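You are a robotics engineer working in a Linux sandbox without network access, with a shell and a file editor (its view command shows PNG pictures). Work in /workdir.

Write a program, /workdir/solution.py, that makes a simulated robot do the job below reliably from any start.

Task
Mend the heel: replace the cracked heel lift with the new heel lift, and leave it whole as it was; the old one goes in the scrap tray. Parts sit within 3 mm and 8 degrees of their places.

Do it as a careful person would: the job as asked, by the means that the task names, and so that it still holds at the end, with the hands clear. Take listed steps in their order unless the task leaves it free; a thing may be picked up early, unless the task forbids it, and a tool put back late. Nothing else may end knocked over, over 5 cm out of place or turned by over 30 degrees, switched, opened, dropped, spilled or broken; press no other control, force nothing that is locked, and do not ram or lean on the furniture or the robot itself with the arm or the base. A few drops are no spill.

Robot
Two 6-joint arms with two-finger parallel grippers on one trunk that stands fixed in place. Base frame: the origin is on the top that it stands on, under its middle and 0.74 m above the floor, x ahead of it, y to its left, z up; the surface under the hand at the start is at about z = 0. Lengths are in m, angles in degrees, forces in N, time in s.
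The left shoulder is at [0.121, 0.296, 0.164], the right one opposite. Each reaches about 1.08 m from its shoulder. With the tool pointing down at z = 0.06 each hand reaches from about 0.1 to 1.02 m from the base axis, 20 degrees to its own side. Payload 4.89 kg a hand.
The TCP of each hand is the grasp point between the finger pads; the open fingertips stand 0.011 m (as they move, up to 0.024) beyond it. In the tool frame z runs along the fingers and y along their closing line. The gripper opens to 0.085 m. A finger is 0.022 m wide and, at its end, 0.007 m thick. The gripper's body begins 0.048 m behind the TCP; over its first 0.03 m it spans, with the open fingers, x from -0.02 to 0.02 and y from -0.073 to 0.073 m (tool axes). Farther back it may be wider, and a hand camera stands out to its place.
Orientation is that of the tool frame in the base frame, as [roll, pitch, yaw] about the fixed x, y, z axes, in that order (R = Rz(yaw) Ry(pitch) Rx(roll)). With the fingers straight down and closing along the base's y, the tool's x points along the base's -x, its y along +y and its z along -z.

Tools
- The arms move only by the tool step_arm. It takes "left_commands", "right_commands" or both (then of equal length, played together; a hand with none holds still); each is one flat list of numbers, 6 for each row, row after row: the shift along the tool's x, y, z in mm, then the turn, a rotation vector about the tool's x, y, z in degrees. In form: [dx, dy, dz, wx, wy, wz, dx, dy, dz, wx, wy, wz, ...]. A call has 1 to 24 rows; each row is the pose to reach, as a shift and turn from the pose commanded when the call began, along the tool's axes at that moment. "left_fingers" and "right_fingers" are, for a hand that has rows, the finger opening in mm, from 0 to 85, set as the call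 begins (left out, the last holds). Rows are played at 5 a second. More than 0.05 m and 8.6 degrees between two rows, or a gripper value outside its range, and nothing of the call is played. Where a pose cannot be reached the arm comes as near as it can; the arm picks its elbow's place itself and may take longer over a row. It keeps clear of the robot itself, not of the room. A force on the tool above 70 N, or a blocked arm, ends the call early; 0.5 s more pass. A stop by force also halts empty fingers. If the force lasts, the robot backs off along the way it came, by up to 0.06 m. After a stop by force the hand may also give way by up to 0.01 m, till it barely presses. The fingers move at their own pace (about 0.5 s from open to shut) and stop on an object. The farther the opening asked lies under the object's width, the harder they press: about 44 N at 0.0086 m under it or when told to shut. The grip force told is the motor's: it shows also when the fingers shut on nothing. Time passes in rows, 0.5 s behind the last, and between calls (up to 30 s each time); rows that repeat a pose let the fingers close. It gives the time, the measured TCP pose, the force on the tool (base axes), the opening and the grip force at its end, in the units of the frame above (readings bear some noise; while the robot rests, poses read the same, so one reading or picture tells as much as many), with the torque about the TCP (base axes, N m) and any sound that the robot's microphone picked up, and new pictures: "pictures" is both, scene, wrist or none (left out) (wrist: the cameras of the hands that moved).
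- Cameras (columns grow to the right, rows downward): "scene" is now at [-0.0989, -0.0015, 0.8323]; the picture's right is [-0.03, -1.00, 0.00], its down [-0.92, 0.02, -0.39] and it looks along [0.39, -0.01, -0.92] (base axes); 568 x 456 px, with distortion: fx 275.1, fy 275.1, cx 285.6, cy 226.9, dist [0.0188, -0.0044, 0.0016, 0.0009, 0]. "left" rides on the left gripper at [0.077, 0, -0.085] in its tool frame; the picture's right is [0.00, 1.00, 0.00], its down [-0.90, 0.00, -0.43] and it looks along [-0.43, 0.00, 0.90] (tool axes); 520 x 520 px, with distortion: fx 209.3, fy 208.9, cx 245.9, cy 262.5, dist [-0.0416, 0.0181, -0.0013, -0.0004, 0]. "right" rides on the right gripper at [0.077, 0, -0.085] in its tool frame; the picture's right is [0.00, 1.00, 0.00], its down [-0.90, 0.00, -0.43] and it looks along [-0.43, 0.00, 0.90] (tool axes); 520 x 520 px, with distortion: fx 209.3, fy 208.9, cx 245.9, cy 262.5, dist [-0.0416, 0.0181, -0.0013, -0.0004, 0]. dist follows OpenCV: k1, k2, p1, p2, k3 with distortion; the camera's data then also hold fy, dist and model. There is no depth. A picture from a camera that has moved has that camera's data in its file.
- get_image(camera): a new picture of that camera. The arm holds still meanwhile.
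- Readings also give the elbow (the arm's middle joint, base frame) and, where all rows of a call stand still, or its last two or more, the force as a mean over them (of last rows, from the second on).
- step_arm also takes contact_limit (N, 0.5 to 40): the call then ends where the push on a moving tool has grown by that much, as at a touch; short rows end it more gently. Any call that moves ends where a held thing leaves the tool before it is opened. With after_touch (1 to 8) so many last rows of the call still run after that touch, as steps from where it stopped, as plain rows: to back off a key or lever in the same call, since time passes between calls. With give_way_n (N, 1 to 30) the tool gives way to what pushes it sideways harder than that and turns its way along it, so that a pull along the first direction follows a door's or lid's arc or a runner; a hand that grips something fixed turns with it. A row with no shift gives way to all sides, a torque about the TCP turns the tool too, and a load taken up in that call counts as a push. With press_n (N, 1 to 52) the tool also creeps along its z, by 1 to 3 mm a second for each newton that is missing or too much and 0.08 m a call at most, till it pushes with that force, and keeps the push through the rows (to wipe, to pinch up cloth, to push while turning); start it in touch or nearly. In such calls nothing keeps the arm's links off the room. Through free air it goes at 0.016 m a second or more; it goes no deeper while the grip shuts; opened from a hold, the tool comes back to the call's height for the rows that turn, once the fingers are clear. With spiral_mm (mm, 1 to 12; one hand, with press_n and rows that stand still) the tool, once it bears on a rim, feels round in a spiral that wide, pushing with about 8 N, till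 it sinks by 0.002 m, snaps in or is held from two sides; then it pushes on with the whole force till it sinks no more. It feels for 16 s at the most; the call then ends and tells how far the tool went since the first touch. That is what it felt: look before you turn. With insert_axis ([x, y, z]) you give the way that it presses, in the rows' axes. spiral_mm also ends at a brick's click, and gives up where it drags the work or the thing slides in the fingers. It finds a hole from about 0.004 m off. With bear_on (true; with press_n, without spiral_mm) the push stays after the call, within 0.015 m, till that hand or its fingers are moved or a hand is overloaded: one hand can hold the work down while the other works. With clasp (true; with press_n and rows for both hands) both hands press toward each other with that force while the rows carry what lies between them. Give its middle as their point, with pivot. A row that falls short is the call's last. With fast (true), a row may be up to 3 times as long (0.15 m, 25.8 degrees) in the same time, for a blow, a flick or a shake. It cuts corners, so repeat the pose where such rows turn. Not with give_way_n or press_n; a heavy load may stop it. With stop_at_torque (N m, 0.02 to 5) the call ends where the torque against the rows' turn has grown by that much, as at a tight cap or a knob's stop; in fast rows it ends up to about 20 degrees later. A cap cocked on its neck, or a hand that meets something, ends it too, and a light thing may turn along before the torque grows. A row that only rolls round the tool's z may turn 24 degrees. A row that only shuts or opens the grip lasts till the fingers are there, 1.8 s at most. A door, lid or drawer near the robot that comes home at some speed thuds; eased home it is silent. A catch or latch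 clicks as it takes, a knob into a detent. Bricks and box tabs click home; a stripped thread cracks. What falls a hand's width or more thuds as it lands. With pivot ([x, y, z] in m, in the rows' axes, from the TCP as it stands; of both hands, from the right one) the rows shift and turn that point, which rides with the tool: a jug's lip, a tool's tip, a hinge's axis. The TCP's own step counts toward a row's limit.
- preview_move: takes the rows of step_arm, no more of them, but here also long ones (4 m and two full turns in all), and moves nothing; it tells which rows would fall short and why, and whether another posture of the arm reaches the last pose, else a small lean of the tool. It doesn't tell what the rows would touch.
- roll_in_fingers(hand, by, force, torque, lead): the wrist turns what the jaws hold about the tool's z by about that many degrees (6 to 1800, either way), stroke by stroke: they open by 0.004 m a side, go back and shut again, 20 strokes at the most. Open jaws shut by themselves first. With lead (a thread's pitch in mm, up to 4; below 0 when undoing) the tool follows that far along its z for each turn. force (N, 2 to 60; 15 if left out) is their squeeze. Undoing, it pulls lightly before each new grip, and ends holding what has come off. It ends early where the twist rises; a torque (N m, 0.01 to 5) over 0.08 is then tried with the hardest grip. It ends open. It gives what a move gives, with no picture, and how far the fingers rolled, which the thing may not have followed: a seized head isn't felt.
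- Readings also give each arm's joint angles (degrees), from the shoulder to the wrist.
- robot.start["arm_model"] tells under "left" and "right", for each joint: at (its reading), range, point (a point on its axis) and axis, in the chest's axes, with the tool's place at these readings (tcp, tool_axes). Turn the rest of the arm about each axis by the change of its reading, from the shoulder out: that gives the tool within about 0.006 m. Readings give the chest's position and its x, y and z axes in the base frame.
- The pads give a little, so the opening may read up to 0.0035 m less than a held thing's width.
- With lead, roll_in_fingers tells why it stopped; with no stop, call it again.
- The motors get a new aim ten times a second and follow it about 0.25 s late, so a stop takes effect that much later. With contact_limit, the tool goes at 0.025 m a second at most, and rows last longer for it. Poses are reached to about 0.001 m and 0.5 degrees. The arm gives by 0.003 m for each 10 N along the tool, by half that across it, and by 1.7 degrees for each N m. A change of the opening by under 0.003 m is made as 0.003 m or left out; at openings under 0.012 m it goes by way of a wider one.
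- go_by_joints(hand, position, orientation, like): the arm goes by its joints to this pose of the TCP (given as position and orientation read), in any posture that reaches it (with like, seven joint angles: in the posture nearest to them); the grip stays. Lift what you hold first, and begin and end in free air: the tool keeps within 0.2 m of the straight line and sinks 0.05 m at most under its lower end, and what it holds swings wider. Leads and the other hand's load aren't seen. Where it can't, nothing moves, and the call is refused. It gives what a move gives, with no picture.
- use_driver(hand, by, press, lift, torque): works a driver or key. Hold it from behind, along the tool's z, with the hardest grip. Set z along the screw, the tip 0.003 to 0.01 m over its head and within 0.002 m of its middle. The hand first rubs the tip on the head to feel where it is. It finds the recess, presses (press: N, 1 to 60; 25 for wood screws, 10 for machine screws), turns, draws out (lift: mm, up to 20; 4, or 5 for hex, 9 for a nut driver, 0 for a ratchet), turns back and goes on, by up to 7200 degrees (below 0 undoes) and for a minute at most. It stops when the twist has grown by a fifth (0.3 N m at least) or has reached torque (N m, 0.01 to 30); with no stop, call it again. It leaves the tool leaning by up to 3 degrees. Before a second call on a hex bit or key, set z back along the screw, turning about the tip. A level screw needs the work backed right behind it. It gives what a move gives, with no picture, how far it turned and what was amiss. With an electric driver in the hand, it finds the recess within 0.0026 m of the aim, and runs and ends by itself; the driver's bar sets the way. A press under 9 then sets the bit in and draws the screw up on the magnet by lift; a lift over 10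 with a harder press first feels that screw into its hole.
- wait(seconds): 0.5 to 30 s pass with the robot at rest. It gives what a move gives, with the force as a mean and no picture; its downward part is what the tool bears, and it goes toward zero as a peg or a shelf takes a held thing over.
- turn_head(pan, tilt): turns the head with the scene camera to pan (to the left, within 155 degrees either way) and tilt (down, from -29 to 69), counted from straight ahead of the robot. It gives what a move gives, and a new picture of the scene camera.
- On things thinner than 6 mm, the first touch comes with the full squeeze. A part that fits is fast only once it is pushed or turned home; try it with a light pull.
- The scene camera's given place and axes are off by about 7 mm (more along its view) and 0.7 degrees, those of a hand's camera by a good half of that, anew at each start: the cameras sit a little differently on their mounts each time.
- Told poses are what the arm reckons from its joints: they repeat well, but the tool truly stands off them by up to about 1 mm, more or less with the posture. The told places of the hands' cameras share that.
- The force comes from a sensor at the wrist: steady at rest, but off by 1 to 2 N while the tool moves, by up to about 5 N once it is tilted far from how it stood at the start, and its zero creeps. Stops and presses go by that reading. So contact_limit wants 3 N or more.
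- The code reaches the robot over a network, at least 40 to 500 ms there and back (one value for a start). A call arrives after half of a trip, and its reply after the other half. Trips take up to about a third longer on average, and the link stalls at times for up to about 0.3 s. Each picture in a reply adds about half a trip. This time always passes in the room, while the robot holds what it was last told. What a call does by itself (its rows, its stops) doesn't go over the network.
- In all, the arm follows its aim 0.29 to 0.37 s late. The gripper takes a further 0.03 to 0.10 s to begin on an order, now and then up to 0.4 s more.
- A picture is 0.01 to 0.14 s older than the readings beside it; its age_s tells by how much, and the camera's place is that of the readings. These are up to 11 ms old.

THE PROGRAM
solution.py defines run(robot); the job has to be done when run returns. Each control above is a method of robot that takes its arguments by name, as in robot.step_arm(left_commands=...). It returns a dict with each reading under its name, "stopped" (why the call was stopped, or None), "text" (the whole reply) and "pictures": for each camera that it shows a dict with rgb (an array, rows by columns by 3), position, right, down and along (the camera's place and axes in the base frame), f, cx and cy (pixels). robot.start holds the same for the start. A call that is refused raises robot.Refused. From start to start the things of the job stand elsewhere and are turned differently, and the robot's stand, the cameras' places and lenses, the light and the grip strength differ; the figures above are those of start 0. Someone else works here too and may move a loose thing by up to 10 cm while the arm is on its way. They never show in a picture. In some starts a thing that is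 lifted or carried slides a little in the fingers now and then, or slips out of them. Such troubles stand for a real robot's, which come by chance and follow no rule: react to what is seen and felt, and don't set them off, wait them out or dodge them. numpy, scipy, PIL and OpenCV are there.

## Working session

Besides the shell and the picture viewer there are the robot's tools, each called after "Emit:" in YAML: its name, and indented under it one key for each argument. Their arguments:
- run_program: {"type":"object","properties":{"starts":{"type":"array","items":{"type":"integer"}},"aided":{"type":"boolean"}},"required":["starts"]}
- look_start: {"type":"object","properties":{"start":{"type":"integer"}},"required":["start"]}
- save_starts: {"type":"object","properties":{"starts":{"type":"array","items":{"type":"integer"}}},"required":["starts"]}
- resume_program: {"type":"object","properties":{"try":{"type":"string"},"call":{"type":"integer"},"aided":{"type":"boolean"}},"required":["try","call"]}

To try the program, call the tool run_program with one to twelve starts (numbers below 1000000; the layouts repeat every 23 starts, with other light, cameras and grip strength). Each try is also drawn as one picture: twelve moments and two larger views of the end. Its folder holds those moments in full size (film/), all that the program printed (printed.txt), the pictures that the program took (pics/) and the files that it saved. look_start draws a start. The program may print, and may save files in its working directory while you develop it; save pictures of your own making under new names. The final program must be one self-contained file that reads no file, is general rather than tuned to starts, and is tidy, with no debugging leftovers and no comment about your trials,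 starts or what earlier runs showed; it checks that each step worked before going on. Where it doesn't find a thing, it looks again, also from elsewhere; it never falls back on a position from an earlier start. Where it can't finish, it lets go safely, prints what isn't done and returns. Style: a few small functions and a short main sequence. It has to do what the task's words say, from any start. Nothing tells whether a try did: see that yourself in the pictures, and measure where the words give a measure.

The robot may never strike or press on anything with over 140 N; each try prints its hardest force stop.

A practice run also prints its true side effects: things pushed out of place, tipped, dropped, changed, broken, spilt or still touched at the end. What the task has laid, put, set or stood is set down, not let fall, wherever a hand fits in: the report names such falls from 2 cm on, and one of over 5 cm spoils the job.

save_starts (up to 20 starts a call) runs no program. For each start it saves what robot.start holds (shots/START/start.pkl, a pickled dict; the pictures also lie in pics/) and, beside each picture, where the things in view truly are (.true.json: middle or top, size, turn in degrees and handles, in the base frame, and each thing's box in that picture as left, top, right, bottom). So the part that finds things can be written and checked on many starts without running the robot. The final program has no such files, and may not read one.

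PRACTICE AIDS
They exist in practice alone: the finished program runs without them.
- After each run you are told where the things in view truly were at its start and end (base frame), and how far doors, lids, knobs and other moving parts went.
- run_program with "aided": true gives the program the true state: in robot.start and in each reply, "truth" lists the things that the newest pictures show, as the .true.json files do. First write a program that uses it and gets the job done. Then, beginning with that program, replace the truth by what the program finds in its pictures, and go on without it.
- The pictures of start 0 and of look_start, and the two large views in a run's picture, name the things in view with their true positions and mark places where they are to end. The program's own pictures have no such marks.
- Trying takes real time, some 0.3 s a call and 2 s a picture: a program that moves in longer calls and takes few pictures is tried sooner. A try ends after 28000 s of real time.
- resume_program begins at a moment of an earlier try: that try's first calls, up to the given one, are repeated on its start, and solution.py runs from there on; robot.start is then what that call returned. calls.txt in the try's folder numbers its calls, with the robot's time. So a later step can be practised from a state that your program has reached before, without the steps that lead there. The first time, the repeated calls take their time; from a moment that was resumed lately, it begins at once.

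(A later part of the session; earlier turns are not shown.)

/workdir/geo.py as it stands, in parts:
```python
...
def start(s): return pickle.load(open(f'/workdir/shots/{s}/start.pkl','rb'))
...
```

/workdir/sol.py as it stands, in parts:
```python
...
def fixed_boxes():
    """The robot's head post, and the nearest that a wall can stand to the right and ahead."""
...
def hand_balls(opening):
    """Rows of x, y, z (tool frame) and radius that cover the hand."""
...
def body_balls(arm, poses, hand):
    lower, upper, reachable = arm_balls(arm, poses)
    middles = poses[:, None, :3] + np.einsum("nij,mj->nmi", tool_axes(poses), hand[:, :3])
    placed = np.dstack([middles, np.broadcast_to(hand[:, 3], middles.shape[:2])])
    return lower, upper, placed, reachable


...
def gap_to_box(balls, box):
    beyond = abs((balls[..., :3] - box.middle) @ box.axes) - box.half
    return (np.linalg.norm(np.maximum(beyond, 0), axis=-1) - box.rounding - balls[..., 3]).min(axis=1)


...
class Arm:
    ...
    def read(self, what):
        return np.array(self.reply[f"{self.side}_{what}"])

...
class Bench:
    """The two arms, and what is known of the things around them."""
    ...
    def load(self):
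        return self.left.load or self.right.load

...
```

Emit:
run_program:
  starts: [0,1,2,3,6,7]
  aided: true

```text
start 0: the program ran to its end; ended at 221 s after 134 calls; force stops 0; side effects: heel lift old is still touched; picture: runs/010_start0/film.png
truly, at the start (base frame, m): new heel lift middle [0.112, -0.116, 0.005], turned -7.0 degrees; medium heel lift middle [0.23, 0.21, 0.15], turned -90.0 degrees; narrow heel lift middle [0.23, 0.21, 0.16], turned -90.0 degrees; rubber heel tip middle [0.23, 0.21, 0.17], turned -90.0 degrees; cracked heel lift middle [0.23, 0.21, 0.14], turned -90.0 degrees; heel scrap top [0.357, -0.089, 0.004], turned 87.0 degrees; leaflet middle [0.446, 0.301, 0.133], turned -111.0 degrees
truly, at the end (base frame, m): new heel lift middle [0.112, -0.116, 0.005], turned -7.0 degrees; medium heel lift middle [0.222, -0.199, 0.005], turned -89.0 degrees; narrow heel lift middle [0.302, 0.519, 0.005], turned -90.0 degrees; rubber heel tip middle [0.082, 0.16, 0.005], turned -150.0 degrees; cracked heel lift middle [0.325, -0.082, 0.045], turned 40.0 degrees; heel scrap top [0.357, -0.089, 0.004], turned 87.0 degrees; scrap tray middle [0.357, -0.089, 0.013], turned 87.0 degrees; polish tin lid middle [0.63, -0.28, 0.019], turned -90.0 degrees; polish tin middle [0.63, -0.28, 0.011], turned -90.0 degrees; leaflet middle [0.446, 0.301, 0.133], turned -111.0 degrees
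.0 20.2] F [0.4, -0.3, 0.5] o 0.0547 {'contact_limit': 5} ['IN [-13.  -1.  16.] y0 t1', 'stopped in row 8 (left hand): TOUCH']
   #120 l t=203.6 [329.4 -78.5 65.7 -140.1 19.8] F [-0.1, 0.4, -1.0] o 0.0547  ['IN [-13.  -1.  16.] y0 t2']
lay the cracked heel lift in the scrap tray: the cracked heel lift is not borne where it should be
   #121 l t=204.8 [329.6 -78.6 65.7 -140.0 19.8] F [0.0, 0.4, -0.8] o 0.0547  
   #122 r t=205.9 [105.3 -124.8 710.2 39.9 0.0] F [0.1, -0.1, 0.1] o 0.0852  
   #123 l t=207.8 [328.5 -81.5 74.1 -140.0 20.1] F [-0.6, 0.3, -0.7] o 0.0547  ['IN [-13.  -1.  16.] y0 t1']
   #124 LOOK 21 {'new': (112, -116, 5, -7.0, 0), 'med': (222, -199, 5, -89.0, 0), 'nar': (302, 519, 5, -90.0, 0), 'rub': (82, 160, 5, -150.0, 0), 'cra': (323, -85, 55, 40.0, 1), 'scr': (357, -89, 13, 87.0, 0)}
   sight_tray 0.45 -> [354.0 -76.0 17.5 -5.0 0.0 0.0] 
   #125 l t=210.4 [336.2 -73.9 49.3 -140.0 20.1] F [-0.1, -0.1, 0.5] o 0.0547 {'contact_limit': 5} ['IN [-12.  -1.  16.] y0 t1', 'stopped in row 8 (left hand): TOUCH']
   #126 l t=211.3 [330.3 -79.1 64.8 -140.0 19.8] F [-0.6, 0.0, -0.7] o 0.0547  ['IN [-13.  -1.  15.] y0 t2']
lay the cracked heel lift in the scrap tray: the cracked heel lift is not borne where it should be
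   #127 l t=212.4 [330.4 -79.1 64.8 -140.0 19.8] F [-0.5, -0.2, -0.7] o 0.0547  
   #128 r t=213.6 [105.2 -124.8 710.2 39.9 0.0] F [-0.2, -0.2, 0.0] o 0.0852  
   #129 l t=215.5 [328.4 -81.2 74.3 -140.0 20.1] F [-1.1, -0.1, -1.1] o 0.0547  ['IN [-13.  -1.  16.] y-0 t1']
   #130 LOOK 22 {'new': (112, -116, 5, -7.0, 0), 'med': (222, -199, 5, -89.0, 0), 'nar': (302, 519, 5, -90.0, 0), 'rub': (82, 160, 5, -150.0, 0), 'cra': (323, -85, 55, 40.0, 1), 'scr': (357, -89, 13, 87.0, 0)}
   sight_tray 0.45 -> [354.0 -76.0 17.5 -5.0 0.0 0.0] 
   #131 l t=218.1 [336.3 -74.7 49.1 -140.0 20.1] F [-0.2, 0.0, 0.4] o 0.0547 {'contact_limit': 5} ['IN [-12.  -1.  16.] y-0 t1', 'stopped in row 8 (left hand): TOUCH']
   #132 l t=219.0 [330.0 -78.8 65.1 -140.5 19.8] F [-0.3, -0.4, -1.1] o 0.0547  ['IN [-12.  -1.  16.] y1 t2']
lay the cracked heel lift in the scrap tray: the cracked heel lift is not borne where it should be
   #133 l t=220.1 [330.2 -78.7 64.9 -140.5 19.8] F [-0.3, -0.3, -1.2] o 0.0547  
   #134 r t=221.2 [105.3 -124.8 710.2 39.9 0.0] F [0.0, -0.2, 0.4] o 0.0852  
Not done: lay the cracked heel lift in the scrap tray; fit the new heel lift; fit the medium heel lift; fit the narrow heel lift; fit the rubber heel tip; press the rubber heel tip home

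start 1: the program ran to its end; ended at 282 s after 139 calls; force stops 1, the hardest at 70 N; side effects: none; picture: runs/010_start1/film.png
truly, at the start (base frame, m): new heel lift middle [0.184, -0.018, 0.005], turned 118.0 degrees; medium heel lift middle [0.18, 0.21, 0.15], turned -90.0 degrees; narrow heel lift middle [0.18, 0.21, 0.16], turned -90.0 degrees; rubber heel tip middle [0.18, 0.21, 0.17], turned -90.0 degrees; cracked heel lift middle [0.18, 0.21, 0.14], turned -90.0 degrees; heel scrap top [0.244, -0.146, 0.004], turned 91.0 degrees; leaflet middle [0.506, 0.204, 0.133], turned -97.0 degrees; scrap tray middle [0.244, -0.146, 0.013], turned 91.0 degrees
truly, at the end (base frame, m): new heel lift middle [0.197, -0.017, 0.005], turned 97.0 degrees; medium heel lift middle [0.042, 0.161, 0.005], turned -150.0 degrees; narrow heel lift middle [0.322, 0.38, 0.005], turned -92.0 degrees; rubber heel tip middle [0.321, 0.26, 0.005], turned -90.0 degrees; cracked heel lift middle [0.246, -0.163, 0.009], turned -95.0 degrees; heel scrap top [0.244, -0.146, 0.004], turned 91.0 degrees; scrap tray middle [0.244, -0.146, 0.013], turned 91.0 degrees; leaflet middle [0.506, 0.204, 0.133], turned -97.0 degrees
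.5 [198.9 -61.8 251.0 127.4 -28.8] F [0.9, 0.2, 0.1] o 0.0742  ['the right forearm leant on something, up to 10 N', 'hardest press of base, trunk or arm so far: 69 N']
   choose_grip new heel lift [178.8 -14.1 10.0 116.8 0.0 0.0] (G(l,0,0)) -> G(l,135,-42) 
   #132 l t=272.2 [105.8 122.1 710.8 -39.9 0.1] F [0.2, 0.6, -0.2] o 0.0853  ['the right forearm leant on something, up to 10 N', 'hardest press of base, trunk or arm so far: 69 N']
   #133 r t=273.5 [199.5 -62.5 253.2 126.3 -28.6] F [1.0, 0.3, -0.3] o 0.0742  ['the right forearm leant on something, up to 62 N', 'hardest press of base, trunk or arm so far: 69 N', 'stopped in row 2 (right hand): the arm was blocked (forearm on something outside); the commanded pose is now the measured one']
fit the new heel lift: the right hand fell short (stopped in row 2 (right hand): the arm was blocked (forearm on something outside); the commanded pose is now the measured one)
   #134 l t=274.9 [105.8 122.1 710.8 -39.8 0.1] F [0.0, 0.1, 0.0] o 0.0853  ['the right forearm leant on something, up to 24 N', 'hardest press of base, trunk or arm so far: 69 N']
   #135 r t=276.4 [199.8 -62.7 253.1 126.4 -28.6] F [1.1, 0.4, -0.1] o 0.0742  ['the right forearm leant on something, up to 9 N', 'hardest press of base, trunk or arm so far: 69 N']
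   choose_grip new heel lift [178.8 -14.1 10.0 116.8 0.0 0.0] (G(l,0,0)) -> G(l,135,-42) 
   #136 l t=278.1 [105.8 122.1 710.8 -39.8 0.1] F [0.0, 0.1, -0.1] o 0.0853  ['the right forearm leant on something, up to 9 N', 'hardest press of base, trunk or arm so far: 69 N']
   #137 r t=279.3 [200.5 -63.4 254.5 125.4 -28.3] F [1.1, 0.1, -0.1] o 0.0742  ['the right forearm leant on something, up to 73 N', 'hardest press of base, trunk or arm so far: 69 N', 'stopped in row 2 (right hand): the arm was blocked; the commanded pose is now the measured one']
fit the new heel lift: the right hand fell short (stopped in row 2 (right hand): the arm was blocked; the commanded pose is now the measured one)
   #138 l t=280.8 [105.8 122.1 710.8 -39.8 0.1] F [-0.2, 0.3, -0.7] o 0.0853  ['the right forearm leant on something, up to 27 N', 'hardest press of base, trunk or arm so far: 69 N']
   #139 r t=282.2 [200.9 -63.6 254.4 125.5 -28.3] F [0.8, 0.4, 0.0] o 0.0742  ['the right forearm leant on something, up to 10 N', 'hardest press of base, trunk or arm so far: 69 N']
Not done: fit the new heel lift; fit the medium heel lift; fit the narrow heel lift; fit the rubber heel tip; press the rubber heel tip home

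start 2: the program ran to its end; ended at 429 s after 206 calls; force stops 0; side effects: none; picture: runs/010_start2/film.png
truly, at the start (base frame, m): new heel lift middle [0.25, -0.068, 0.005], turned 70.0 degrees; medium heel lift middle [0.23, 0.21, 0.15], turned -90.0 degrees; narrow heel lift middle [0.23, 0.21, 0.16], turned -90.0 degrees; rubber heel tip middle [0.23, 0.21, 0.17], turned -90.0 degrees; cracked heel lift middle [0.23, 0.21, 0.14], turned -90.0 degrees; heel scrap top [0.225, -0.212, 0.004], turned 55.0 degrees; leaflet middle [0.442, 0.263, 0.133], turned -104.0 degrees; rolled belt middle [0.63, 0.67, 0.017], turned 53.0 degrees
truly, at the end (base frame, m): new heel lift middle [0.23, 0.21, 0.14], turned -90.0 degrees; medium heel lift middle [0.23, 0.21, 0.15], turned -90.0 degrees; narrow heel lift middle [0.23, 0.21, 0.16], turned -90.0 degrees; rubber heel tip middle [0.23, 0.21, 0.17], turned -90.0 degrees; cracked heel lift middle [0.214, -0.223, 0.009], turned -80.0 degrees; heel scrap top [0.225, -0.212, 0.004], turned 55.0 degrees; leaflet middle [0.442, 0.263, 0.133], turned -104.0 degrees
 LOOK 27 {'new': (230, 210, 140, -90.0, 0), 'med': (230, 210, 150, -90.0, 0), 'nar': (230, 210, 160, -90.0, 0), 'rub': (231, 210, 199, -90.0, 0), 'cra': (214, -223, 9, -80.0, 0)}
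   sight_load [230.6 210.0 204.9 -89.8 0.0 0.0] -> [231.2 210.4 204.6 -89.6 0.0 0.0] 
   #188 l t=394.6 [229.9 206.8 207.6 90.1 0.1] F [0.3, 0.1, 0.8] o 0.0452 {'contact_limit': 8} ['IN [-3. -0. 19.] y-0 t0']
   #189 LOOK 28 {'new': (230, 210, 140, -90.0, 0), 'med': (230, 210, 150, -90.0, 0), 'nar': (230, 210, 160, -90.0, 0), 'rub': (230, 210, 189, -90.0, 0), 'cra': (214, -223, 9, -80.0, 0)}
   sight_load [230.5 210.2 193.5 -89.8 0.0 0.0] -> [230.5 209.7 194.9 -90.0 0.0 0.0] 
   line_up rubber heel tip -> [229.9 207.4 206.0 90.4 0.1] 
   #190 l t=396.5 [229.8 207.8 198.3 90.6 0.1] F [0.1, 0.3, 0.7] o 0.0455  ['IN [-3. -0. 19.] y-1 t0']
   #191 l t=398.5 [229.9 207.2 192.4 90.6 0.1] F [1.2, -0.6, 0.0] o 0.0455 {'contact_limit': 6} ['IN [-3. -0. 19.] y-1 t0', 'stopped in row 6 (left hand): TOUCH']
   #192 l t=401.1 [230.3 207.5 190.2 90.6 0.2] F [-0.1, -1.6, 13.5] o 0.0455 {'press_n': 14} ['IN [-3.  0. 19.] y-1 t0']
   #193 l t=402.3 [229.7 207.0 190.5 90.6 0.1] F [1.9, -0.5, 0.9] o 0.0455  ['IN [-3. -0. 18.] y-1 t0']
   #194 l t=404.1 [229.7 207.9 190.8 90.6 0.1] F [0.7, 0.2, 0.3] o 0.0556  
   #195 l t=405.8 [229.4 208.2 235.5 90.6 0.1] F [0.2, 0.2, -0.4] o 0.0556  
STEP press the rubber heel tip home
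   #196 l t=407.1 [230.8 209.1 224.8 90.0 -0.4] F [0.1, 0.3, 0.5] o 0.0556  
   #197 l t=408.9 [230.8 209.0 224.8 90.1 -0.4] F [0.3, 0.2, 0.2] o 0.0157  
   #198 l t=410.5 [230.9 210.3 213.7 90.1 0.1] F [0.5, 0.4, 0.4] o 0.0157 {'contact_limit': 8} 
   #199 l t=414.7 [229.9 210.1 200.9 90.0 0.1] F [0.2, 0.1, 1.0] o 0.0157 {'contact_limit': 4} ['stopped in row 17 (left hand): TOUCH']
   touch_top  -> 0.1764 
   #200 l t=417.2 [230.1 210.0 199.5 90.1 0.2] F [-7.2, -0.7, 33.6] o 0.0151 {'press_n': 35} ['heard: snap']
   #201 l t=418.4 [230.2 210.7 200.4 90.1 0.1] F [0.5, 0.3, 0.4] o 0.014  
   #202 l t=419.7 [230.2 210.5 225.5 90.5 0.2] F [0.6, 0.3, -0.2] o 0.014  
   #203 l t=421.1 [230.3 210.5 225.7 90.5 0.2] F [0.5, 0.1, -0.2] o 0.014  
   #204 l t=422.7 [230.7 210.3 212.9 90.0 -0.3] F [0.0, 0.1, 0.5] o 0.014 {'contact_limit': 8} 
   #205 l t=427.1 [230.6 209.7 199.8 90.0 0.2] F [0.1, -0.2, 1.4] o 0.014 {'contact_limit': 4} ['stopped in row 18 (left hand): TOUCH']
   touch_top  -> 0.1753 
   #206 l t=428.4 [230.3 210.6 239.5 90.5 0.2] F [0.4, 0.1, -0.1] o 0.014  
The heel is mended.

start 3: the program ran to its end; ended at 501 s after 207 calls; force stops 0; side effects: heel lift new is still touched; picture: runs/010_start3/film.png
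truly, at the start (base frame, m): new heel lift middle [0.177, -0.336, 0.005], turned -5.0 degrees; medium heel lift middle [0.23, 0.11, 0.15], turned -90.0 degrees; narrow heel lift middle [0.23, 0.11, 0.16], turned -90.0 degrees; rubber heel tip middle [0.23, 0.11, 0.17], turned -90.0 degrees; cracked heel lift middle [0.23, 0.11, 0.14], turned -90.0 degrees; heel scrap top [0.331, -0.078, 0.004], turned -70.0 degrees; leaflet middle [0.557, 0.107, 0.133], turned -84.0 degrees; rolled belt middle [0.63, 0.57, 0.017], turned 53.0 degrees; polish tin lid middle [0.63, -0.38, 0.019], turned -90.0 degrees
truly, at the end (base frame, m): new heel lift middle [0.226, 0.102, 0.196], turned -91.0 degrees; medium heel lift middle [0.101, 0.16, 0.005], turned -150.0 degrees; narrow heel lift middle [0.302, 0.319, 0.005], turned -90.0 degrees; rubber heel tip middle [0.342, 0.2, 0.005], turned -90.0 degrees; cracked heel lift middle [0.343, -0.075, 0.009], turned 19.0 degrees; heel scrap top [0.331, -0.078, 0.004], turned -70.0 degrees; scrap tray middle [0.331, -0.078, 0.013], turned -70.0 degrees; leaflet middle [0.557, 0.107, 0.133], turned -84.0 degrees
, -0.2, 1.1] o 0.0853  
   #193 l t=462.2 [230.2 106.4 218.0 90.5 -0.2] F [0.4, 0.2, 0.0] o 0.0548  ['IN [ 1.  0. 17.] y0 t1']
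   #194 LOOK 27 {'new': (230, 105, 201, -89.0, 1), 'med': (101, 160, 5, -150.0, 0), 'nar': (302, 319, 5, -90.0, 0), 'rub': (342, 200, 5, -90.0, 0), 'cra': (343, -75, 9, 19.0, 0), 'scr': (331, -78, 13, -70.0, 0)}
   sight_load [230.2 109.4 205.9 -89.8 0.0 0.0] -> [230.9 113.2 198.2 -88.5 0.0 0.0] 
   #195 l t=464.5 [229.7 103.3 212.8 89.0 -0.1] F [-0.6, -0.1, -0.2] o 0.0548 {'contact_limit': 8} ['IN [ 1. -0. 17.] y0 t1']
   #196 LOOK 28 {'new': (230, 102, 196, -91.0, 1), 'med': (101, 160, 5, -150.0, 0), 'nar': (302, 319, 5, -90.0, 0), 'rub': (342, 200, 5, -90.0, 0), 'cra': (343, -75, 9, 19.0, 0), 'scr': (331, -78, 13, -70.0, 0)}
   sight_load [230.5 110.1 193.0 -89.8 0.0 0.0] -> [230.7 110.4 192.9 -89.9 0.0 0.0] 
   line_up new heel lift -> [229.1 102.9 213.3 89.1 -0.1] 
   #197 l t=466.5 [228.2 102.8 205.6 89.1 0.0] F [-0.8, 0.2, -0.1] o 0.0548  ['IN [ 2.  0. 18.] y-0 t1']
   #198 l t=469.4 [228.9 102.3 193.0 89.1 0.2] F [-0.3, -0.3, 1.2] o 0.0548 {'contact_limit': 6} ['IN [ 1. -0. 17.] y-0 t1', 'stopped in row 9 (left hand): TOUCH']
   #199 l t=472.0 [229.0 102.0 192.9 89.1 0.4] F [0.5, 0.1, 13.1] o 0.0548 {'press_n': 14} ['IN [ 1. -0. 17.] y-0 t1']
   #200 l t=473.3 [228.0 102.6 192.9 89.1 0.2] F [-0.2, -0.1, 1.0] o 0.0548  ['IN [ 2. -0. 17.] y-0 t1']
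   #201 l t=474.8 [227.9 102.4 192.9 89.1 0.1] F [-0.9, 0.3, 1.5] o 0.0548 {'contact_limit': 6} ['IN [ 1. -0. 17.] y-0 t1', 'stopped in row 3 (left hand): TOUCH']
   #202 l t=492.5 [226.9 103.2 192.9 88.9 0.5] F [0.2, -1.9, 8.9] o 0.0548 {'press_n': 14, 'spiral_mm': 4} ['IN [ 1.  0. 17.] y0 t1', 'the left tool went since the first touch: [-0.0014, 0.0005, 0.0]']
   #203 l t=493.8 [226.0 103.7 193.1 88.9 0.3] F [-0.4, 0.1, 1.1] o 0.0548  ['IN [ 2.  0. 17.] y0 t1']
   #204 l t=495.4 [226.4 103.4 193.2 88.9 0.1] F [-0.7, 0.4, 0.3] o 0.0548 {'contact_limit': 6} ['IN [ 1.  0. 17.] y0 t1', 'stopped in row 3 (left hand): TOUCH']
   #205 l t=497.7 [226.0 103.6 213.0 88.9 0.1] F [0.1, -0.6, -0.3] o 0.0548  ['IN [ 2. -0. 17.] y0 t1']
fit the new heel lift: the new heel lift does not go down on the pins
   #206 l t=499.2 [226.0 103.6 212.9 88.9 0.1] F [0.0, 0.1, -0.3] o 0.0548  
   #207 r t=500.8 [105.3 -124.9 710.0 40.0 0.0] F [0.1, 0.1, 0.9] o 0.0853  
Not done: fit the new heel lift; fit the medium heel lift; fit the narrow heel lift; fit the rubber heel tip; press the rubber heel tip home

start 6: the program ran to its end; ended at 269 s after 147 calls; force stops 0; side effects: none; picture: runs/010_start6/film.png
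truly, at the start (base frame, m): new heel lift middle [0.112, 0.002, 0.005], turned 82.0 degrees; medium heel lift middle [0.18, 0.21, 0.15], turned -90.0 degrees; narrow heel lift middle [0.18, 0.21, 0.16], turned -90.0 degrees; rubber heel tip middle [0.18, 0.21, 0.17], turned -90.0 degrees; cracked heel lift middle [0.18, 0.21, 0.14], turned -90.0 degrees; heel scrap top [0.24, -0.198, 0.004], turned -101.0 degrees; leaflet middle [0.518, 0.299, 0.133], turned -92.0 degrees
truly, at the end (base frame, m): new heel lift middle [0.068, 0.071, 0.005], turned 83.0 degrees; medium heel lift middle [0.342, 0.041, 0.005], turned -90.0 degrees; narrow heel lift middle [0.323, 0.38, 0.005], turned -90.0 degrees; rubber heel tip middle [0.323, 0.26, 0.005], turned -90.0 degrees; cracked heel lift middle [0.239, -0.215, 0.009], turned -100.0 degrees; heel scrap top [0.24, -0.198, 0.004], turned -101.0 degrees; scrap tray middle [0.24, -0.198, 0.013], turned -101.0 degrees; polish tin lid middle [0.58, -0.28, 0.019], turned -90.0 degrees; polish tin middle [0.58, -0.28, 0.011], turned -90.0 degrees
0 125.7 709.7 -40.0 0.1] F [-0.2, 0.9, -0.4] o 0.0644  ['hardest press of base, trunk or arm so far: 81 N']
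   #133 r t=246.0 [161.5 -58.0 61.9 -54.1 60.1] F [0.2, 3.1, -1.5] o 0.0852  ['hardest press of base, trunk or arm so far: 81 N']
   #134 r t=247.2 [161.5 -58.0 61.9 -54.1 60.1] F [0.3, 3.0, -1.3] o 0.0852  ['hardest press of base, trunk or arm so far: 81 N']
   #135 r t=249.6 [181.6 -85.7 82.1 -54.1 60.1] F [-0.2, 2.5, -1.2] o 0.0852 {'contact_limit': 15} ['hardest press of base, trunk or arm so far: 81 N']
fit the new heel lift: there is no room to grip the new heel lift
   #136 l t=251.2 [106.0 125.7 709.7 -40.0 0.1] F [-0.4, 0.7, -0.2] o 0.0644  ['hardest press of base, trunk or arm so far: 81 N']
   #137 r t=252.4 [181.5 -85.6 82.0 -54.1 60.1] F [-0.2, 2.9, -1.4] o 0.0852  ['hardest press of base, trunk or arm so far: 81 N']
   #138 r t=253.6 [181.5 -85.6 82.0 -54.1 60.1] F [0.0, 2.8, -1.2] o 0.0852  ['hardest press of base, trunk or arm so far: 81 N']
   #139 r t=256.0 [201.7 -113.7 102.2 -54.2 60.1] F [0.0, 2.6, -1.5] o 0.0852 {'contact_limit': 15} ['hardest press of base, trunk or arm so far: 81 N']
fit the new heel lift: there is no room to grip the new heel lift
   #140 l t=257.7 [106.0 125.7 709.7 -40.0 0.1] F [-0.5, 1.1, -0.3] o 0.0644  ['hardest press of base, trunk or arm so far: 81 N']
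   #141 r t=258.9 [201.7 -113.7 102.2 -54.1 60.1] F [0.2, 2.7, -1.4] o 0.0852  ['hardest press of base, trunk or arm so far: 81 N']
   #142 r t=260.0 [201.7 -113.7 102.2 -54.1 60.1] F [0.1, 2.7, -1.5] o 0.0852  ['hardest press of base, trunk or arm so far: 81 N']
   #143 r t=262.4 [222.2 -142.1 122.5 -54.1 59.7] F [0.2, 3.0, -1.3] o 0.0852 {'contact_limit': 15} ['hardest press of base, trunk or arm so far: 81 N']
fit the new heel lift: there is no room to grip the new heel lift
   #144 l t=264.1 [106.0 125.7 709.7 -40.0 0.1] F [-0.8, 1.4, -0.3] o 0.0644  ['hardest press of base, trunk or arm so far: 81 N']
   #145 r t=265.3 [222.3 -142.0 122.5 -54.1 59.7] F [0.0, 2.7, -1.2] o 0.0852  ['hardest press of base, trunk or arm so far: 81 N']
   #146 r t=266.4 [222.3 -142.0 122.4 -54.1 59.7] F [0.0, 2.9, -1.3] o 0.0852  ['hardest press of base, trunk or arm so far: 81 N']
   #147 r t=268.8 [242.3 -169.6 142.7 -54.2 60.0] F [0.4, 2.8, -1.4] o 0.0852 {'contact_limit': 15} ['hardest press of base, trunk or arm so far: 81 N']
Not done: fit the new heel lift; fit the medium heel lift; fit the narrow heel lift; fit the rubber heel tip; press the rubber heel tip home

start 7: the program ran to its end; ended at 452 s after 242 calls; force stops 0; side effects: none; picture: runs/010_start7/film.png
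truly, at the start (base frame, m): new heel lift middle [0.161, -0.228, 0.005], turned -162.0 degrees; medium heel lift middle [0.23, 0.16, 0.15], turned -90.0 degrees; narrow heel lift middle [0.23, 0.16, 0.16], turned -90.0 degrees; rubber heel tip middle [0.23, 0.16, 0.17], turned -90.0 degrees; cracked heel lift middle [0.23, 0.16, 0.14], turned -90.0 degrees; heel scrap top [0.268, -0.1, 0.004], turned -75.0 degrees; leaflet middle [0.554, 0.126, 0.133], turned -105.0 degrees; scrap tray middle [0.268, -0.1, 0.013], turned -75.0 degrees
truly, at the end (base frame, m): new heel lift middle [0.23, 0.16, 0.14], turned -90.0 degrees; medium heel lift middle [0.23, 0.16, 0.15], turned -90.0 degrees; narrow heel lift middle [0.23, 0.16, 0.16], turned -90.0 degrees; rubber heel tip middle [0.23, 0.16, 0.17], turned -90.0 degrees; cracked heel lift middle [0.274, -0.117, 0.009], turned 105.0 degrees; heel scrap top [0.268, -0.1, 0.004], turned -75.0 degrees; scrap tray middle [0.268, -0.1, 0.013], turned -75.0 degrees; leaflet middle [0.554, 0.126, 0.133], turned -105.0 degrees
, 0.3, 0.2] o 0.044  ['IN [-2. -0. 19.] y-1 t0']
   #224 l t=423.3 [231.0 157.7 218.0 90.5 0.2] F [0.7, 0.1, 0.6] o 0.044  ['IN [-2.  0. 18.] y-1 t0']
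   #225 LOOK 36 {'new': (230, 160, 140, -90.0, 0), 'med': (230, 160, 150, -90.0, 0), 'nar': (230, 160, 160, -90.0, 0), 'rub': (231, 160, 200, -90.0, 0), 'cra': (274, -117, 9, 105.0, 0), 'scr': (268, -100, 13, -75.0, 0)}
   sight_load [231.0 160.7 204.2 -89.7 0.0 0.0] -> [231.4 161.7 203.8 -89.3 0.0 0.0] 
   #226 l t=425.1 [229.9 156.0 207.0 90.1 0.1] F [0.4, 0.3, 0.7] o 0.0452 {'contact_limit': 8} ['IN [-3. -0. 18.] y-0 t0']
   #227 LOOK 37 {'new': (230, 160, 140, -90.0, 0), 'med': (230, 160, 150, -90.0, 0), 'nar': (230, 160, 160, -90.0, 0), 'rub': (230, 159, 189, -90.0, 0), 'cra': (274, -117, 9, 105.0, 0), 'scr': (268, -100, 13, -75.0, 0)}
   sight_load [230.3 160.0 192.8 -89.7 0.0 0.0] -> [230.0 159.5 194.0 -89.8 0.0 0.0] 
   line_up rubber heel tip -> [230.0 157.1 205.8 90.2 0.1] 
   #228 l t=426.5 [229.1 157.8 198.2 90.1 0.0] F [0.6, 0.8, 0.4] o 0.0456  ['IN [-3. -0. 18.] y-0 t0']
   #229 l t=428.5 [229.8 157.7 189.7 90.1 0.1] F [0.5, 0.3, 1.1] o 0.0456 {'contact_limit': 6} ['IN [-2. -0. 18.] y-0 t0', 'stopped in row 7 (left hand): TOUCH']
   #230 l t=430.2 [229.8 157.7 189.7 90.1 0.1] F [0.2, 0.6, 0.7] o 0.0556  
   #231 l t=431.8 [229.7 157.8 234.5 90.1 0.1] F [0.7, 0.3, 0.0] o 0.0556  
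STEP press the rubber heel tip home
   #232 l t=432.9 [230.1 160.3 224.6 90.6 0.1] F [0.2, 0.4, 0.6] o 0.0556  
   #233 l t=434.3 [230.1 160.3 224.6 90.6 0.1] F [0.2, 0.1, 0.7] o 0.0151  
   #234 l t=435.7 [230.1 160.2 213.2 90.1 0.0] F [0.5, 0.5, 0.8] o 0.0151 {'contact_limit': 8} 
   #235 l t=439.7 [230.2 160.2 200.6 90.1 -0.4] F [0.5, 0.2, 1.6] o 0.0151 {'contact_limit': 4} ['stopped in row 16 (left hand): TOUCH']
   touch_top  -> 0.1761 
   #236 l t=442.1 [230.5 160.1 199.3 90.0 -0.1] F [-3.0, 1.7, 35.2] o 0.0156 {'press_n': 35} ['heard: snap']
   #237 l t=443.1 [229.8 160.7 200.1 90.1 -0.4] F [0.7, 0.6, 0.6] o 0.0151  
   #238 l t=444.2 [229.8 160.9 225.2 90.6 0.1] F [0.3, 0.9, 0.2] o 0.0151  
   #239 l t=445.4 [229.9 161.0 225.2 90.6 0.1] F [0.3, 0.6, 0.1] o 0.0151  
   #240 l t=446.9 [230.7 160.6 212.9 90.6 0.1] F [0.4, 0.4, 1.0] o 0.0151 {'contact_limit': 8} 
   #241 l t=451.0 [229.7 160.6 199.4 90.1 0.0] F [0.4, 0.6, 1.3] o 0.0151 {'contact_limit': 4} ['stopped in row 17 (left hand): TOUCH']
   touch_top  -> 0.1749 
   #242 l t=452.2 [229.7 160.9 238.9 90.1 0.1] F [0.1, 0.7, 0.3] o 0.0151  
The heel is mended.
```

```bash
cd /workdir; cat > lg.sh <<'E'
#!/bin/bash
# lg.sh run pattern count [width]
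f=runs/$1/log.txt; [ -f $f ] || f=runs/$1/printed.txt
n=$(grep -n -m1 -- "$2" $f | cut -d: -f1)
tail -n +$n $f | head -$3 | sed "s/'hardest press of base, trunk or arm so far: /H/; s/the commanded pose is now the measured one//; s/ heel lift//g; s/contact_limit/cl/; s/stopped in row//; s/ 0.0 0.0\]/]/g; s/^ *//; s/'//g" | cut -c1-${4:-190}
E
chmod +x lg.sh; ./lg.sh 010_start0 "STEP lay" 36; echo; ./lg.sh 010_start1 "STEP fit the new" 28; grep match_leaf runs/010*/printed.txt
```

```text
STEP lay the cracked in the scrap tray
#67 l t=121.6 [301.9 -153.2 239.7 45.3 0.2] F [0.4, 0.2, 0.3] o 0.0617  
#68 LOOK 11 {new: (112, -116, 5, -7.0, 0), med: (222, -199, 5, -89.0, 0), nar: (302, 519, 5, -90.0, 0), rub: (82, 160, 5, -150.0, 0), cra: (231, 210, 140, -90.0, 0), scr: (357, -89, 13, 87.0
sight_tray  -> [362.0 -104.0 17.5 -5.0] 
choose_grip cracked [230.8 209.7 145.8 -89.9] (G(l,0,20), G(l,180,20), G(l,0,-20), G(l,180,-20), G(r,0,0), G(r,180,0)) -> G(l,0,15) 
#69 l t=125.5 [230.3 201.1 240.2 89.9 15.1] F [0.3, -0.3, 0.3] o 0.0617  
#70 l t=126.4 [231.2 202.0 218.4 90.3 14.9] F [0.6, 0.0, 1.1] o 0.0617  
#71 l t=127.3 [230.8 200.7 208.2 89.7 14.9] F [0.2, 0.0, 1.2] o 0.0696  
#72 l t=130.1 [230.9 201.2 160.1 90.2 15.0] F [0.7, -0.2, 0.7] o 0.0696 {cl: 8} 
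#73 l t=131.8 [230.9 201.2 160.1 90.3 15.0] F [0.7, -0.1, 1.0] o 0.0547  
#74 l t=136.6 [230.9 201.3 218.1 90.3 14.9] F [0.6, 0.1, 0.1] o 0.0547  [IN [-14.   1.  17.] y-0 t0]
free_place G(l,0,20) -> [222.0 620.0 10.0 -89.7] 
#75 l t=139.8 [330.1 350.3 339.9 90.3 15.0] F [0.2, 0.4, 0.1] o 0.0547  [IN [-14.   0.  17.] y-0 t0]
#76 l t=141.7 [329.8 499.4 239.8 90.3 14.9] F [0.7, 0.0, 0.3] o 0.0547  [IN [-13.  -0.  17.] y-0 t0]
#77 l t=143.8 [221.2 621.7 63.6 90.3 14.8] F [0.9, 0.5, 0.4] o 0.0547  [IN [-13.   0.  17.] y-0 t0]
#78 l t=145.8 [222.8 612.8 36.0 90.3 15.1] F [0.6, 0.7, 0.7] o 0.0547 {cl: 5} [IN [-12.   1.  17.] y-0 t0]
#79 l t=148.5 [222.7 612.5 24.8 90.3 15.1] F [1.0, 0.4, 1.2] o 0.0547 {cl: 4} [IN [-12.  -0.  17.] y-0 t0,  11 (left hand): TOUCH]
#80 l t=150.1 [222.8 612.5 24.8 90.3 15.1] F [1.0, 0.0, 0.5] o 0.0643  
#81 l t=151.6 [222.4 624.1 68.2 90.3 15.1] F [0.8, 0.3, 0.1] o 0.0643  
choose_grip cracked [222.0 620.0 10.0 -89.7] (G(l,0,20), G(l,180,20), G(l,0,-20), G(l,180,-20), G(r,0,0), G(r,180,0)) -> G(l,0,20) 
#82 l t=152.7 [222.5 624.2 68.1 90.2 15.1] F [0.6, 0.5, 0.2] o 0.0696  
#83 l t=153.7 [221.5 627.6 62.5 90.3 20.0] F [0.8, -0.2, 0.5] o 0.0696  
#84 LOOK 12 {new: (112, -116, 5, -7.0, 0), med: (222, -199, 5, -89.0, 0), nar: (302, 519, 5, -90.0, 0), rub: (82, 160, 5, -150.0, 0), cra: (222, 620, 5, -90.0, 0)}
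sight_plate cracked -> [223.1 621.2 10.9 -90.1] 
#85 l t=155.0 [223.7 623.2 48.1 89.8 20.0] F [0.6, 0.3, 0.6] o 0.0696  
#86 l t=156.7 [222.8 614.1 24.6 89.8 20.0] F [0.6, 0.2, 0.6] o 0.0696 {cl: 8} 
#87 l t=158.5 [222.7 614.1 24.8 90.3 20.0] F [0.9, -0.1, 2.2] o 0.0547  
#88 l t=160.2 [223.1 628.2 65.8 90.3 20.0] F [0.5, 0.3, 0.5] o 0.0547  [IN [-12.   0.  17.] y-0 t0]
#89 l t=165.0 [327.5 49.5 340.8 -13.9 20.3] F [0.9, 0.8, -0.1] o 0.0547  [IN [-13.   0.  16.] y-0 t0]
#90 l t=168.7 [358.3 -114.3 75.8 -117.3 19.8] F [-0.4, 0.2, -0.2] o 0.0547  [IN [-13.  -0.  16.] y0 t0]
#91 LOOK 13 {new: (112, -116, 5, -7.0, 0), med: (222, -199, 5, -89.0, 0), nar: (302, 519, 5, -90.0, 0), rub: (82, 160, 5, -150.0, 0), cra: (355, -119, 56, 63.0, 0), scr: (357, -89, 13, 87.0,
sight_tray 0.45 -> [358.0 -72.0 17.5 -5.0] 
#92 l t=170.8 [361.5 -104.2 240.5 -117.4 -0.1] F [0.1, 0.3, -0.3] o 0.0547  [IN [-13.  -1.  17.] y0 t20]
#93 LOOK 14 {new: (112, -116, 5, -7.0, 0), med: (222, -199, 5, -89.0, 0), nar: (302, 519, 5, -90.0, 0), rub: (82, 160, 5, -150.0, 0), cra: (355, -115, 224, 63.0, 20), scr: (357, -89, 13, 87.
sight_tray  -> [358.0 -92.0 17.5 85.0] 
#94 l t=173.1 [348.9 -116.1 74.1 -139.9 20.2] F [-0.1, 0.3, 0.2] o 0.0547  [IN [-13.  -0.  17.] y-0 t0]

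STEP fit the new
#104 l t=217.7 [182.8 -95.9 240.0 85.3 0.1] F [0.1, -0.3, -0.2] o 0.0644  
#105 LOOK 16 {new: (184, -18, 5, 118.0, 0), med: (42, 161, 5, -150.0, 0), nar: (322, 380, 5, -92.0, 0), rub: (321, 260, 5, -90.0, 0), cra: (246, -163, 9, -95.0, 0), scr: (244, -146, 13, 91.0
sight_plate new -> [185.5 -19.2 10.0 117.1] 
choose_grip new [185.5 -19.2 10.0 117.1] (G(l,0,0)) -> G(r,225,-42) 
#106 r t=220.4 [104.9 -124.8 709.7 39.7 0.0] F [-0.2, -0.2, -0.1] o 0.0853  
#107 l t=225.1 [105.6 122.3 711.3 -40.0 -0.1] F [-0.1, 0.0, 0.0] o 0.0644  
#108 r t=226.8 [119.5 -110.8 635.0 53.1 -3.3] F [0.3, -0.2, 0.2] o 0.0853  [the right forearm leant on something, up to 134 N, H47 N,  4 (right hand): the arm was blocked (forearm on somethi
fit the new: the right hand fell short ( 4 (right hand): the arm was blocked (forearm on something outside); )
#109 l t=228.3 [105.7 121.9 711.1 -39.9 0.1] F [-0.4, 0.7, 0.2] o 0.0644  [the right forearm leant on something, up to 17 N, H47 N]
#110 r t=229.7 [119.7 -110.5 634.9 53.1 -3.4] F [0.2, -0.2, 0.0] o 0.0853  [the right forearm leant on something, up to 17 N, H47 N]
choose_grip new [185.5 -19.2 10.0 117.1] (G(l,0,0)) -> G(r,225,-42) 
#111 r t=231.4 [119.7 -110.5 634.9 53.1 -3.4] F [0.1, 0.2, 0.2] o 0.0853  [the right forearm leant on something, up to 17 N, H47 N]
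#112 r t=234.7 [459.2 49.5 600.8 107.4 -22.9] F [0.8, -0.2, -0.1] o 0.0853  [the right forearm leant on something, up to 17 N, H47 N]
#113 r t=239.3 [213.7 -29.0 54.4 162.2 -42.2] F [1.4, 0.5, 0.6] o 0.0853  [H47 N]
#114 LOOK 17 {new: (184, -18, 5, 118.0, 0), med: (42, 161, 5, -150.0, 0), nar: (322, 380, 5, -92.0, 0), rub: (321, 260, 5, -90.0, 0), cra: (246, -163, 9, -95.0, 0), scr: (244, -146, 13, 91.0
sight_plate new -> [178.8 -14.1 6.1 116.8] 
#115 r t=241.5 [198.4 -18.0 42.8 161.8 -41.9] F [1.7, 0.5, 0.3] o 0.0853  [H47 N]
#116 r t=243.5 [182.3 -13.0 24.4 161.9 -42.1] F [1.1, 0.4, 0.5] o 0.0853 {cl: 8} [H47 N]
#117 r t=245.8 [183.3 -12.6 26.9 161.7 -41.9] F [-0.3, -0.1, 8.7] o 0.0464  [H47 N]
fit the new: the fingers have not closed on the new
#118 l t=247.2 [105.7 121.9 711.0 -39.9 0.1] F [-0.1, 0.7, 0.6] o 0.0644  [H47 N]
#119 r t=248.6 [183.5 -12.6 26.9 161.7 -41.8] F [0.3, 0.2, 8.1] o 0.0464  [H47 N]
#120 r t=250.7 [183.8 -12.6 26.9 161.8 -41.8] F [1.3, 0.5, -0.1] o 0.068  [H47 N]
#121 r t=253.3 [208.4 -21.8 53.9 161.7 -42.1] F [1.7, 0.5, 0.3] o 0.068 {cl: 15} [H47 N]
choose_grip new [178.8 -14.1 10.0 116.8] (G(l,0,0)) -> G(l,135,-42) 
#122 l t=255.2 [105.7 121.9 711.0 -39.9 0.1] F [-0.2, 0.7, 0.5] o 0.0853  [H47 N]
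#123 r t=257.3 [191.2 -41.7 170.4 136.7 -31.8] F [2.9, -1.8, 1.0] o 0.068  [H47 N,  6 (right hand): the force on the tool passed its limit at 70 N (the readings are from after the stop); ]
runs/010_start0/printed.txt:   match_leaflet  -> (0.4998, [418.0 304.0 0.0 -110.0 0.0 0.0]) 
runs/010_start1/printed.txt:   match_leaflet  -> (0.5132, [478.0 208.0 0.0 -98.0 0.0 0.0]) 
runs/010_start2/printed.txt:   match_leaflet  -> (0.6082, [410.0 272.0 0.0 -104.0 0.0 0.0]) 
runs/010_start3/printed.txt:   match_leaflet  -> (0.488, [530.0 108.0 0.0 -84.0 0.0 0.0]) 
runs/010_start6/printed.txt:   match_leaflet  -> (0.5034, [494.0 296.0 0.0 -92.0 0.0 0.0]) 
runs/010_start7/printed.txt:   match_leaflet  -> (0.599, [530.0 140.0 0.0 -104.0 0.0 0.0]) 
```

```bash
cd /workdir; ./lg.sh 010_start6 "STEP fit the new" 42; echo; ./lg.sh 010_start3 "STEP fit the new" 26
```

```text
STEP fit the new
#116 l t=217.2 [96.8 -74.3 240.1 80.2 0.1] F [-0.1, 0.3, -0.9] o 0.0644  [H81 N]
#117 LOOK 16 {new: (112, 2, 5, 82.0, 0), med: (342, 41, 5, -90.0, 0), nar: (323, 380, 5, -90.0, 0), rub: (323, 260, 5, -90.0, 0), cra: (239, -215, 9, -100.0, 0), scr: (240, -198, 13, -101.0,
sight_plate new -> [113.2 4.7 10.4 80.9] 
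choose_grip new [113.2 4.7 10.4 80.9] (G(l,0,0)) -> G(r,45,60) 
#118 r t=219.5 [104.5 -124.6 710.1 40.1 -0.1] F [-0.1, 0.0, -0.5] o 0.0852  [H81 N]
#119 l t=223.9 [105.8 126.1 709.9 -40.2 -0.1] F [-0.6, 0.2, -0.6] o 0.0644  [H81 N]
#120 r t=226.1 [115.7 -96.8 512.6 12.5 18.2] F [0.3, 0.4, 0.7] o 0.0852  [the right forearm leant on something, up to 33 N, H81 N,  8 (right hand): the arm was blocked; ]
fit the new: the right hand fell short ( 8 (right hand): the arm was blocked; )
#121 l t=227.3 [106.0 125.7 709.7 -40.0 0.1] F [-0.3, 0.9, -0.4] o 0.0644  [H81 N]
#122 r t=228.4 [115.7 -96.8 512.8 12.5 18.1] F [0.0, 0.7, 0.5] o 0.0852  [H81 N]
choose_grip new [113.2 4.7 10.4 80.9] (G(l,0,0)) -> G(r,45,60) 
#123 r t=229.9 [115.7 -96.8 512.8 12.5 18.1] F [0.1, 0.4, 0.5] o 0.0852  [H81 N]
#124 r t=232.4 [330.3 -99.6 339.6 -20.8 39.0] F [0.4, 2.0, 0.0] o 0.0852  [H81 N]
#125 r t=235.0 [170.5 -72.5 90.7 -54.1 60.2] F [1.1, 2.3, -1.0] o 0.0852  [H81 N]
#126 r t=236.3 [141.0 -29.7 41.6 -54.0 60.1] F [1.0, 2.1, -0.9] o 0.0852  [H81 N]
#127 LOOK 17 {new: (68, 71, 5, 83.0, 0), med: (342, 41, 5, -90.0, 0), nar: (323, 380, 5, -90.0, 0), rub: (323, 260, 5, -90.0, 0), cra: (239, -215, 9, -100.0, 0), scr: (240, -198, 13, -101.0,
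sight_plate new -> [71.4 60.3 12.1 82.5] 
fit the new: there is no room to grip the new
#128 l t=238.4 [106.0 125.7 709.7 -40.0 0.1] F [-1.0, 1.0, -0.4] o 0.0644  [H81 N]
#129 r t=239.6 [141.1 -29.8 41.6 -54.1 60.1] F [1.0, 1.9, -1.3] o 0.0852  [H81 N]
#130 r t=240.8 [141.0 -29.8 41.6 -54.1 60.1] F [0.9, 2.1, -1.2] o 0.0852  [H81 N]
#131 r t=243.2 [161.6 -58.1 62.0 -54.2 60.1] F [0.4, 3.2, -1.5] o 0.0852 {cl: 15} [H81 N]
fit the new: there is no room to grip the new
#132 l t=244.8 [106.0 125.7 709.7 -40.0 0.1] F [-0.2, 0.9, -0.4] o 0.0644  [H81 N]
#133 r t=246.0 [161.5 -58.0 61.9 -54.1 60.1] F [0.2, 3.1, -1.5] o 0.0852  [H81 N]
#134 r t=247.2 [161.5 -58.0 61.9 -54.1 60.1] F [0.3, 3.0, -1.3] o 0.0852  [H81 N]
#135 r t=249.6 [181.6 -85.7 82.1 -54.1 60.1] F [-0.2, 2.5, -1.2] o 0.0852 {cl: 15} [H81 N]
fit the new: there is no room to grip the new
#136 l t=251.2 [106.0 125.7 709.7 -40.0 0.1] F [-0.4, 0.7, -0.2] o 0.0644  [H81 N]
#137 r t=252.4 [181.5 -85.6 82.0 -54.1 60.1] F [-0.2, 2.9, -1.4] o 0.0852  [H81 N]
#138 r t=253.6 [181.5 -85.6 82.0 -54.1 60.1] F [0.0, 2.8, -1.2] o 0.0852  [H81 N]
#139 r t=256.0 [201.7 -113.7 102.2 -54.2 60.1] F [0.0, 2.6, -1.5] o 0.0852 {cl: 15} [H81 N]
fit the new: there is no room to grip the new
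#140 l t=257.7 [106.0 125.7 709.7 -40.0 0.1] F [-0.5, 1.1, -0.3] o 0.0644  [H81 N]
#141 r t=258.9 [201.7 -113.7 102.2 -54.1 60.1] F [0.2, 2.7, -1.4] o 0.0852  [H81 N]
#142 r t=260.0 [201.7 -113.7 102.2 -54.1 60.1] F [0.1, 2.7, -1.5] o 0.0852  [H81 N]
#143 r t=262.4 [222.2 -142.1 122.5 -54.1 59.7] F [0.2, 3.0, -1.3] o 0.0852 {cl: 15} [H81 N]
fit the new: there is no room to grip the new
#144 l t=264.1 [106.0 125.7 709.7 -40.0 0.1] F [-0.8, 1.4, -0.3] o 0.0644  [H81 N]
#145 r t=265.3 [222.3 -142.0 122.5 -54.1 59.7] F [0.0, 2.7, -1.2] o 0.0852  [H81 N]
#146 r t=266.4 [222.3 -142.0 122.4 -54.1 59.7] F [0.0, 2.9, -1.3] o 0.0852  [H81 N]

STEP fit the new
#95 l t=213.0 [341.6 -75.2 240.6 -160.1 0.1] F [0.2, -0.2, -0.2] o 0.0653  
#96 l t=215.5 [213.1 -264.5 239.6 -114.8 -0.1] F [0.0, 0.5, -0.2] o 0.0653  
#97 LOOK 14 {new: (177, -336, 5, -5.0, 0), med: (101, 160, 5, -150.0, 0), nar: (302, 319, 5, -90.0, 0), rub: (342, 200, 5, -90.0, 0), cra: (343, -75, 9, 19.0, 0), scr: (331, -78, 13, -70.0, 
sight_plate new -> [179.9 -332.7 10.0 -3.8] 
choose_grip new [179.9 -332.7 10.0 -3.8] (G(l,0,0)) -> G(l,0,-15) 
#98 l t=218.5 [213.5 -264.1 239.7 -115.0 -0.2] F [0.0, 0.7, -0.1] o 0.0693  
#99 l t=221.7 [187.8 -333.4 62.8 -183.7 -14.8] F [-0.7, 0.4, 1.4] o 0.0693  
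#100 LOOK 15 {new: (177, -336, 5, -5.0, 0), med: (101, 160, 5, -150.0, 0), nar: (302, 319, 5, -90.0, 0), rub: (342, 200, 5, -90.0, 0), cra: (343, -75, 9, 19.0, 0), scr: (331, -78, 13, -70.0,
sight_plate new -> [171.3 -335.4 8.9 -4.2] 
#101 l t=223.8 [175.8 -336.3 48.7 -184.0 -15.0] F [0.0, 0.4, -0.1] o 0.0693  
#102 l t=226.1 [168.9 -334.8 23.7 -184.6 -14.8] F [-0.9, 0.5, 1.7] o 0.0693 {cl: 8} 
#103 l t=228.1 [169.0 -334.8 24.1 -184.5 -14.8] F [-0.7, 1.3, 2.7] o 0.054  
#104 l t=230.2 [179.2 -335.6 66.9 -184.5 -14.8] F [0.2, -0.4, -0.2] o 0.054  [IN [13. -0. 16.] y-0 t0]
free_place G(l,0,0) -> [242.0 -240.0 10.0 -364.5] 
#105 l t=232.1 [250.2 -240.2 62.0 -184.4 -15.3] F [-0.9, 0.2, 0.3] o 0.054  [IN [14.  0. 16.] y-1 t1]
#106 l t=234.4 [240.9 -239.9 36.7 -184.5 -14.9] F [-0.4, 0.4, 0.6] o 0.054 {cl: 5} [IN [13. -1. 17.] y-1 t0]
#107 l t=237.6 [240.1 -240.1 24.5 -184.5 -14.8] F [-0.4, 1.3, 1.2] o 0.054 {cl: 4} [IN [14.  0. 17.] y-1 t0,  12 (left hand): TOUCH]
#108 l t=239.5 [240.2 -240.1 24.5 -184.5 -14.8] F [-0.3, 1.4, 0.6] o 0.064  
#109 l t=241.4 [251.3 -240.8 68.0 -184.5 -14.8] F [-0.7, 1.1, 0.1] o 0.064  
choose_grip new [242.0 -240.0 10.0 -364.5] (G(l,0,0)) -> G(l,0,0) 
#110 l t=243.2 [251.3 -240.8 67.9 -184.5 -14.8] F [-0.4, 1.0, -0.1] o 0.0693  
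#111 l t=244.9 [245.5 -240.2 62.3 -184.4 -0.3] F [0.6, 0.8, 0.6] o 0.0693  
#112 LOOK 16 {new: (249, -240, 5, -5.0, 0), med: (101, 160, 5, -150.0, 0), nar: (302, 319, 5, -90.0, 0), rub: (342, 200, 5, -90.0, 0), cra: (343, -75, 9, 19.0, 0), scr: (331, -78, 13, -70.0,
sight_plate new -> [244.5 -238.1 8.2 -5.8] 
#113 l t=247.1 [247.4 -238.8 46.7 -186.0 0.2] F [-0.3, 0.3, 0.6] o 0.0693  
```

```bash
cd /workdir; grep -h -B2 -m1 "leant" runs/010_start6/printed.txt | cut -c1-330; grep -c leant runs/010*/printed.txt; cat > t1.py <<'E'
import pickle, numpy as np
from sol import *
class R: start=pickle.load(open('shots/1/start.pkl','rb'))
b=Bench(R); a=b.right; print(a.base)
np.set_printoptions(suppress=True,precision=3,linewidth=200)
for p in [a.rest,(.1195,-.1108,.635,53.1,-3.3),(.1157,-.0968,.5126,12.5,18.2),(.1995,-.0625,.2532,126.3,-28.6),(.1912,-.0417,.1704,136.7,-31.8),a.pose]:
    lo,up,pl,ok=body_balls(a,np.array([p],float),hand_balls(.085))
    print(p,ok,'elbow',up[0,0,:3],up[0,3,:3],up[0,4,:3],'wall',gap_to_box(up,fixed_boxes()[4]))
print(a.read('elbow'))
E
python3 t1.py
```

```text
   choose_grip cracked heel lift [362.0 -80.0 10.0 -90.5 0.0 0.0] (G(l,0,0), G(l,180,0), G(l,0,20), G(l,180,20), G(l,0,-20), G(l,180,-20)) -> G(l,0,0) 
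   #85 l t=165.4 [105.6 126.1 709.5 -40.1 -0.1] F [-0.8, -0.4, -0.1] o 0.0695  
   #86 r t=169.3 [228.1 -89.4 408.9 62.9 7.4] F [-0.2, -0.7, 0.1] o 0.0644  ['the right forearm leant on something, up to 69 N', 'hardest press of base, trunk or arm so far: 65 N', 'stopped in row 13 (right hand): the arm was blocked (forearm on something outside); the commanded pose is now the measured one']
runs/010_start0/printed.txt:0
runs/010_start1/printed.txt:16
runs/010_start2/printed.txt:0
runs/010_start3/printed.txt:0
runs/010_start6/printed.txt:7
runs/010_start7/printed.txt:0
[ 0.06   -0.42    0.1641]
[ 0.105 -0.125  0.71  40.     0.   ] [False] elbow [ 0.055 -0.393  0.589] [-0.051 -0.317  0.589] [ 0.071 -0.404  0.589] wall [0.053]
(0.1195, -0.1108, 0.635, 53.1, -3.3) [ True] elbow [-0.01  -0.482  0.579] [-0.115 -0.405  0.579] [ 0.007 -0.493  0.579] wall [-0.036]
(0.1157, -0.0968, 0.5126, 12.5, 18.2) [ True] elbow [-0.023 -0.481  0.577] [-0.119 -0.393  0.577] [-0.008 -0.494  0.577] wall [-0.035]
(0.1995, -0.0625, 0.2532, 126.3, -28.6) [ True] elbow [-0.104 -0.486  0.551] [-0.166 -0.371  0.551] [-0.095 -0.503  0.551] wall [-0.041]
(0.1912, -0.0417, 0.1704, 136.7, -31.8) [ True] elbow [-0.039 -0.456  0.576] [-0.106 -0.344  0.576] [-0.028 -0.473  0.576] wall [-0.011]
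[0.386 0.04  0.324 0.    0.   ] [ True] elbow [ 0.09  -0.368  0.585] [ 0.005 -0.27   0.585] [ 0.103 -0.383  0.585] wall [0.078]
[ 0.098 -0.378  0.585]
```

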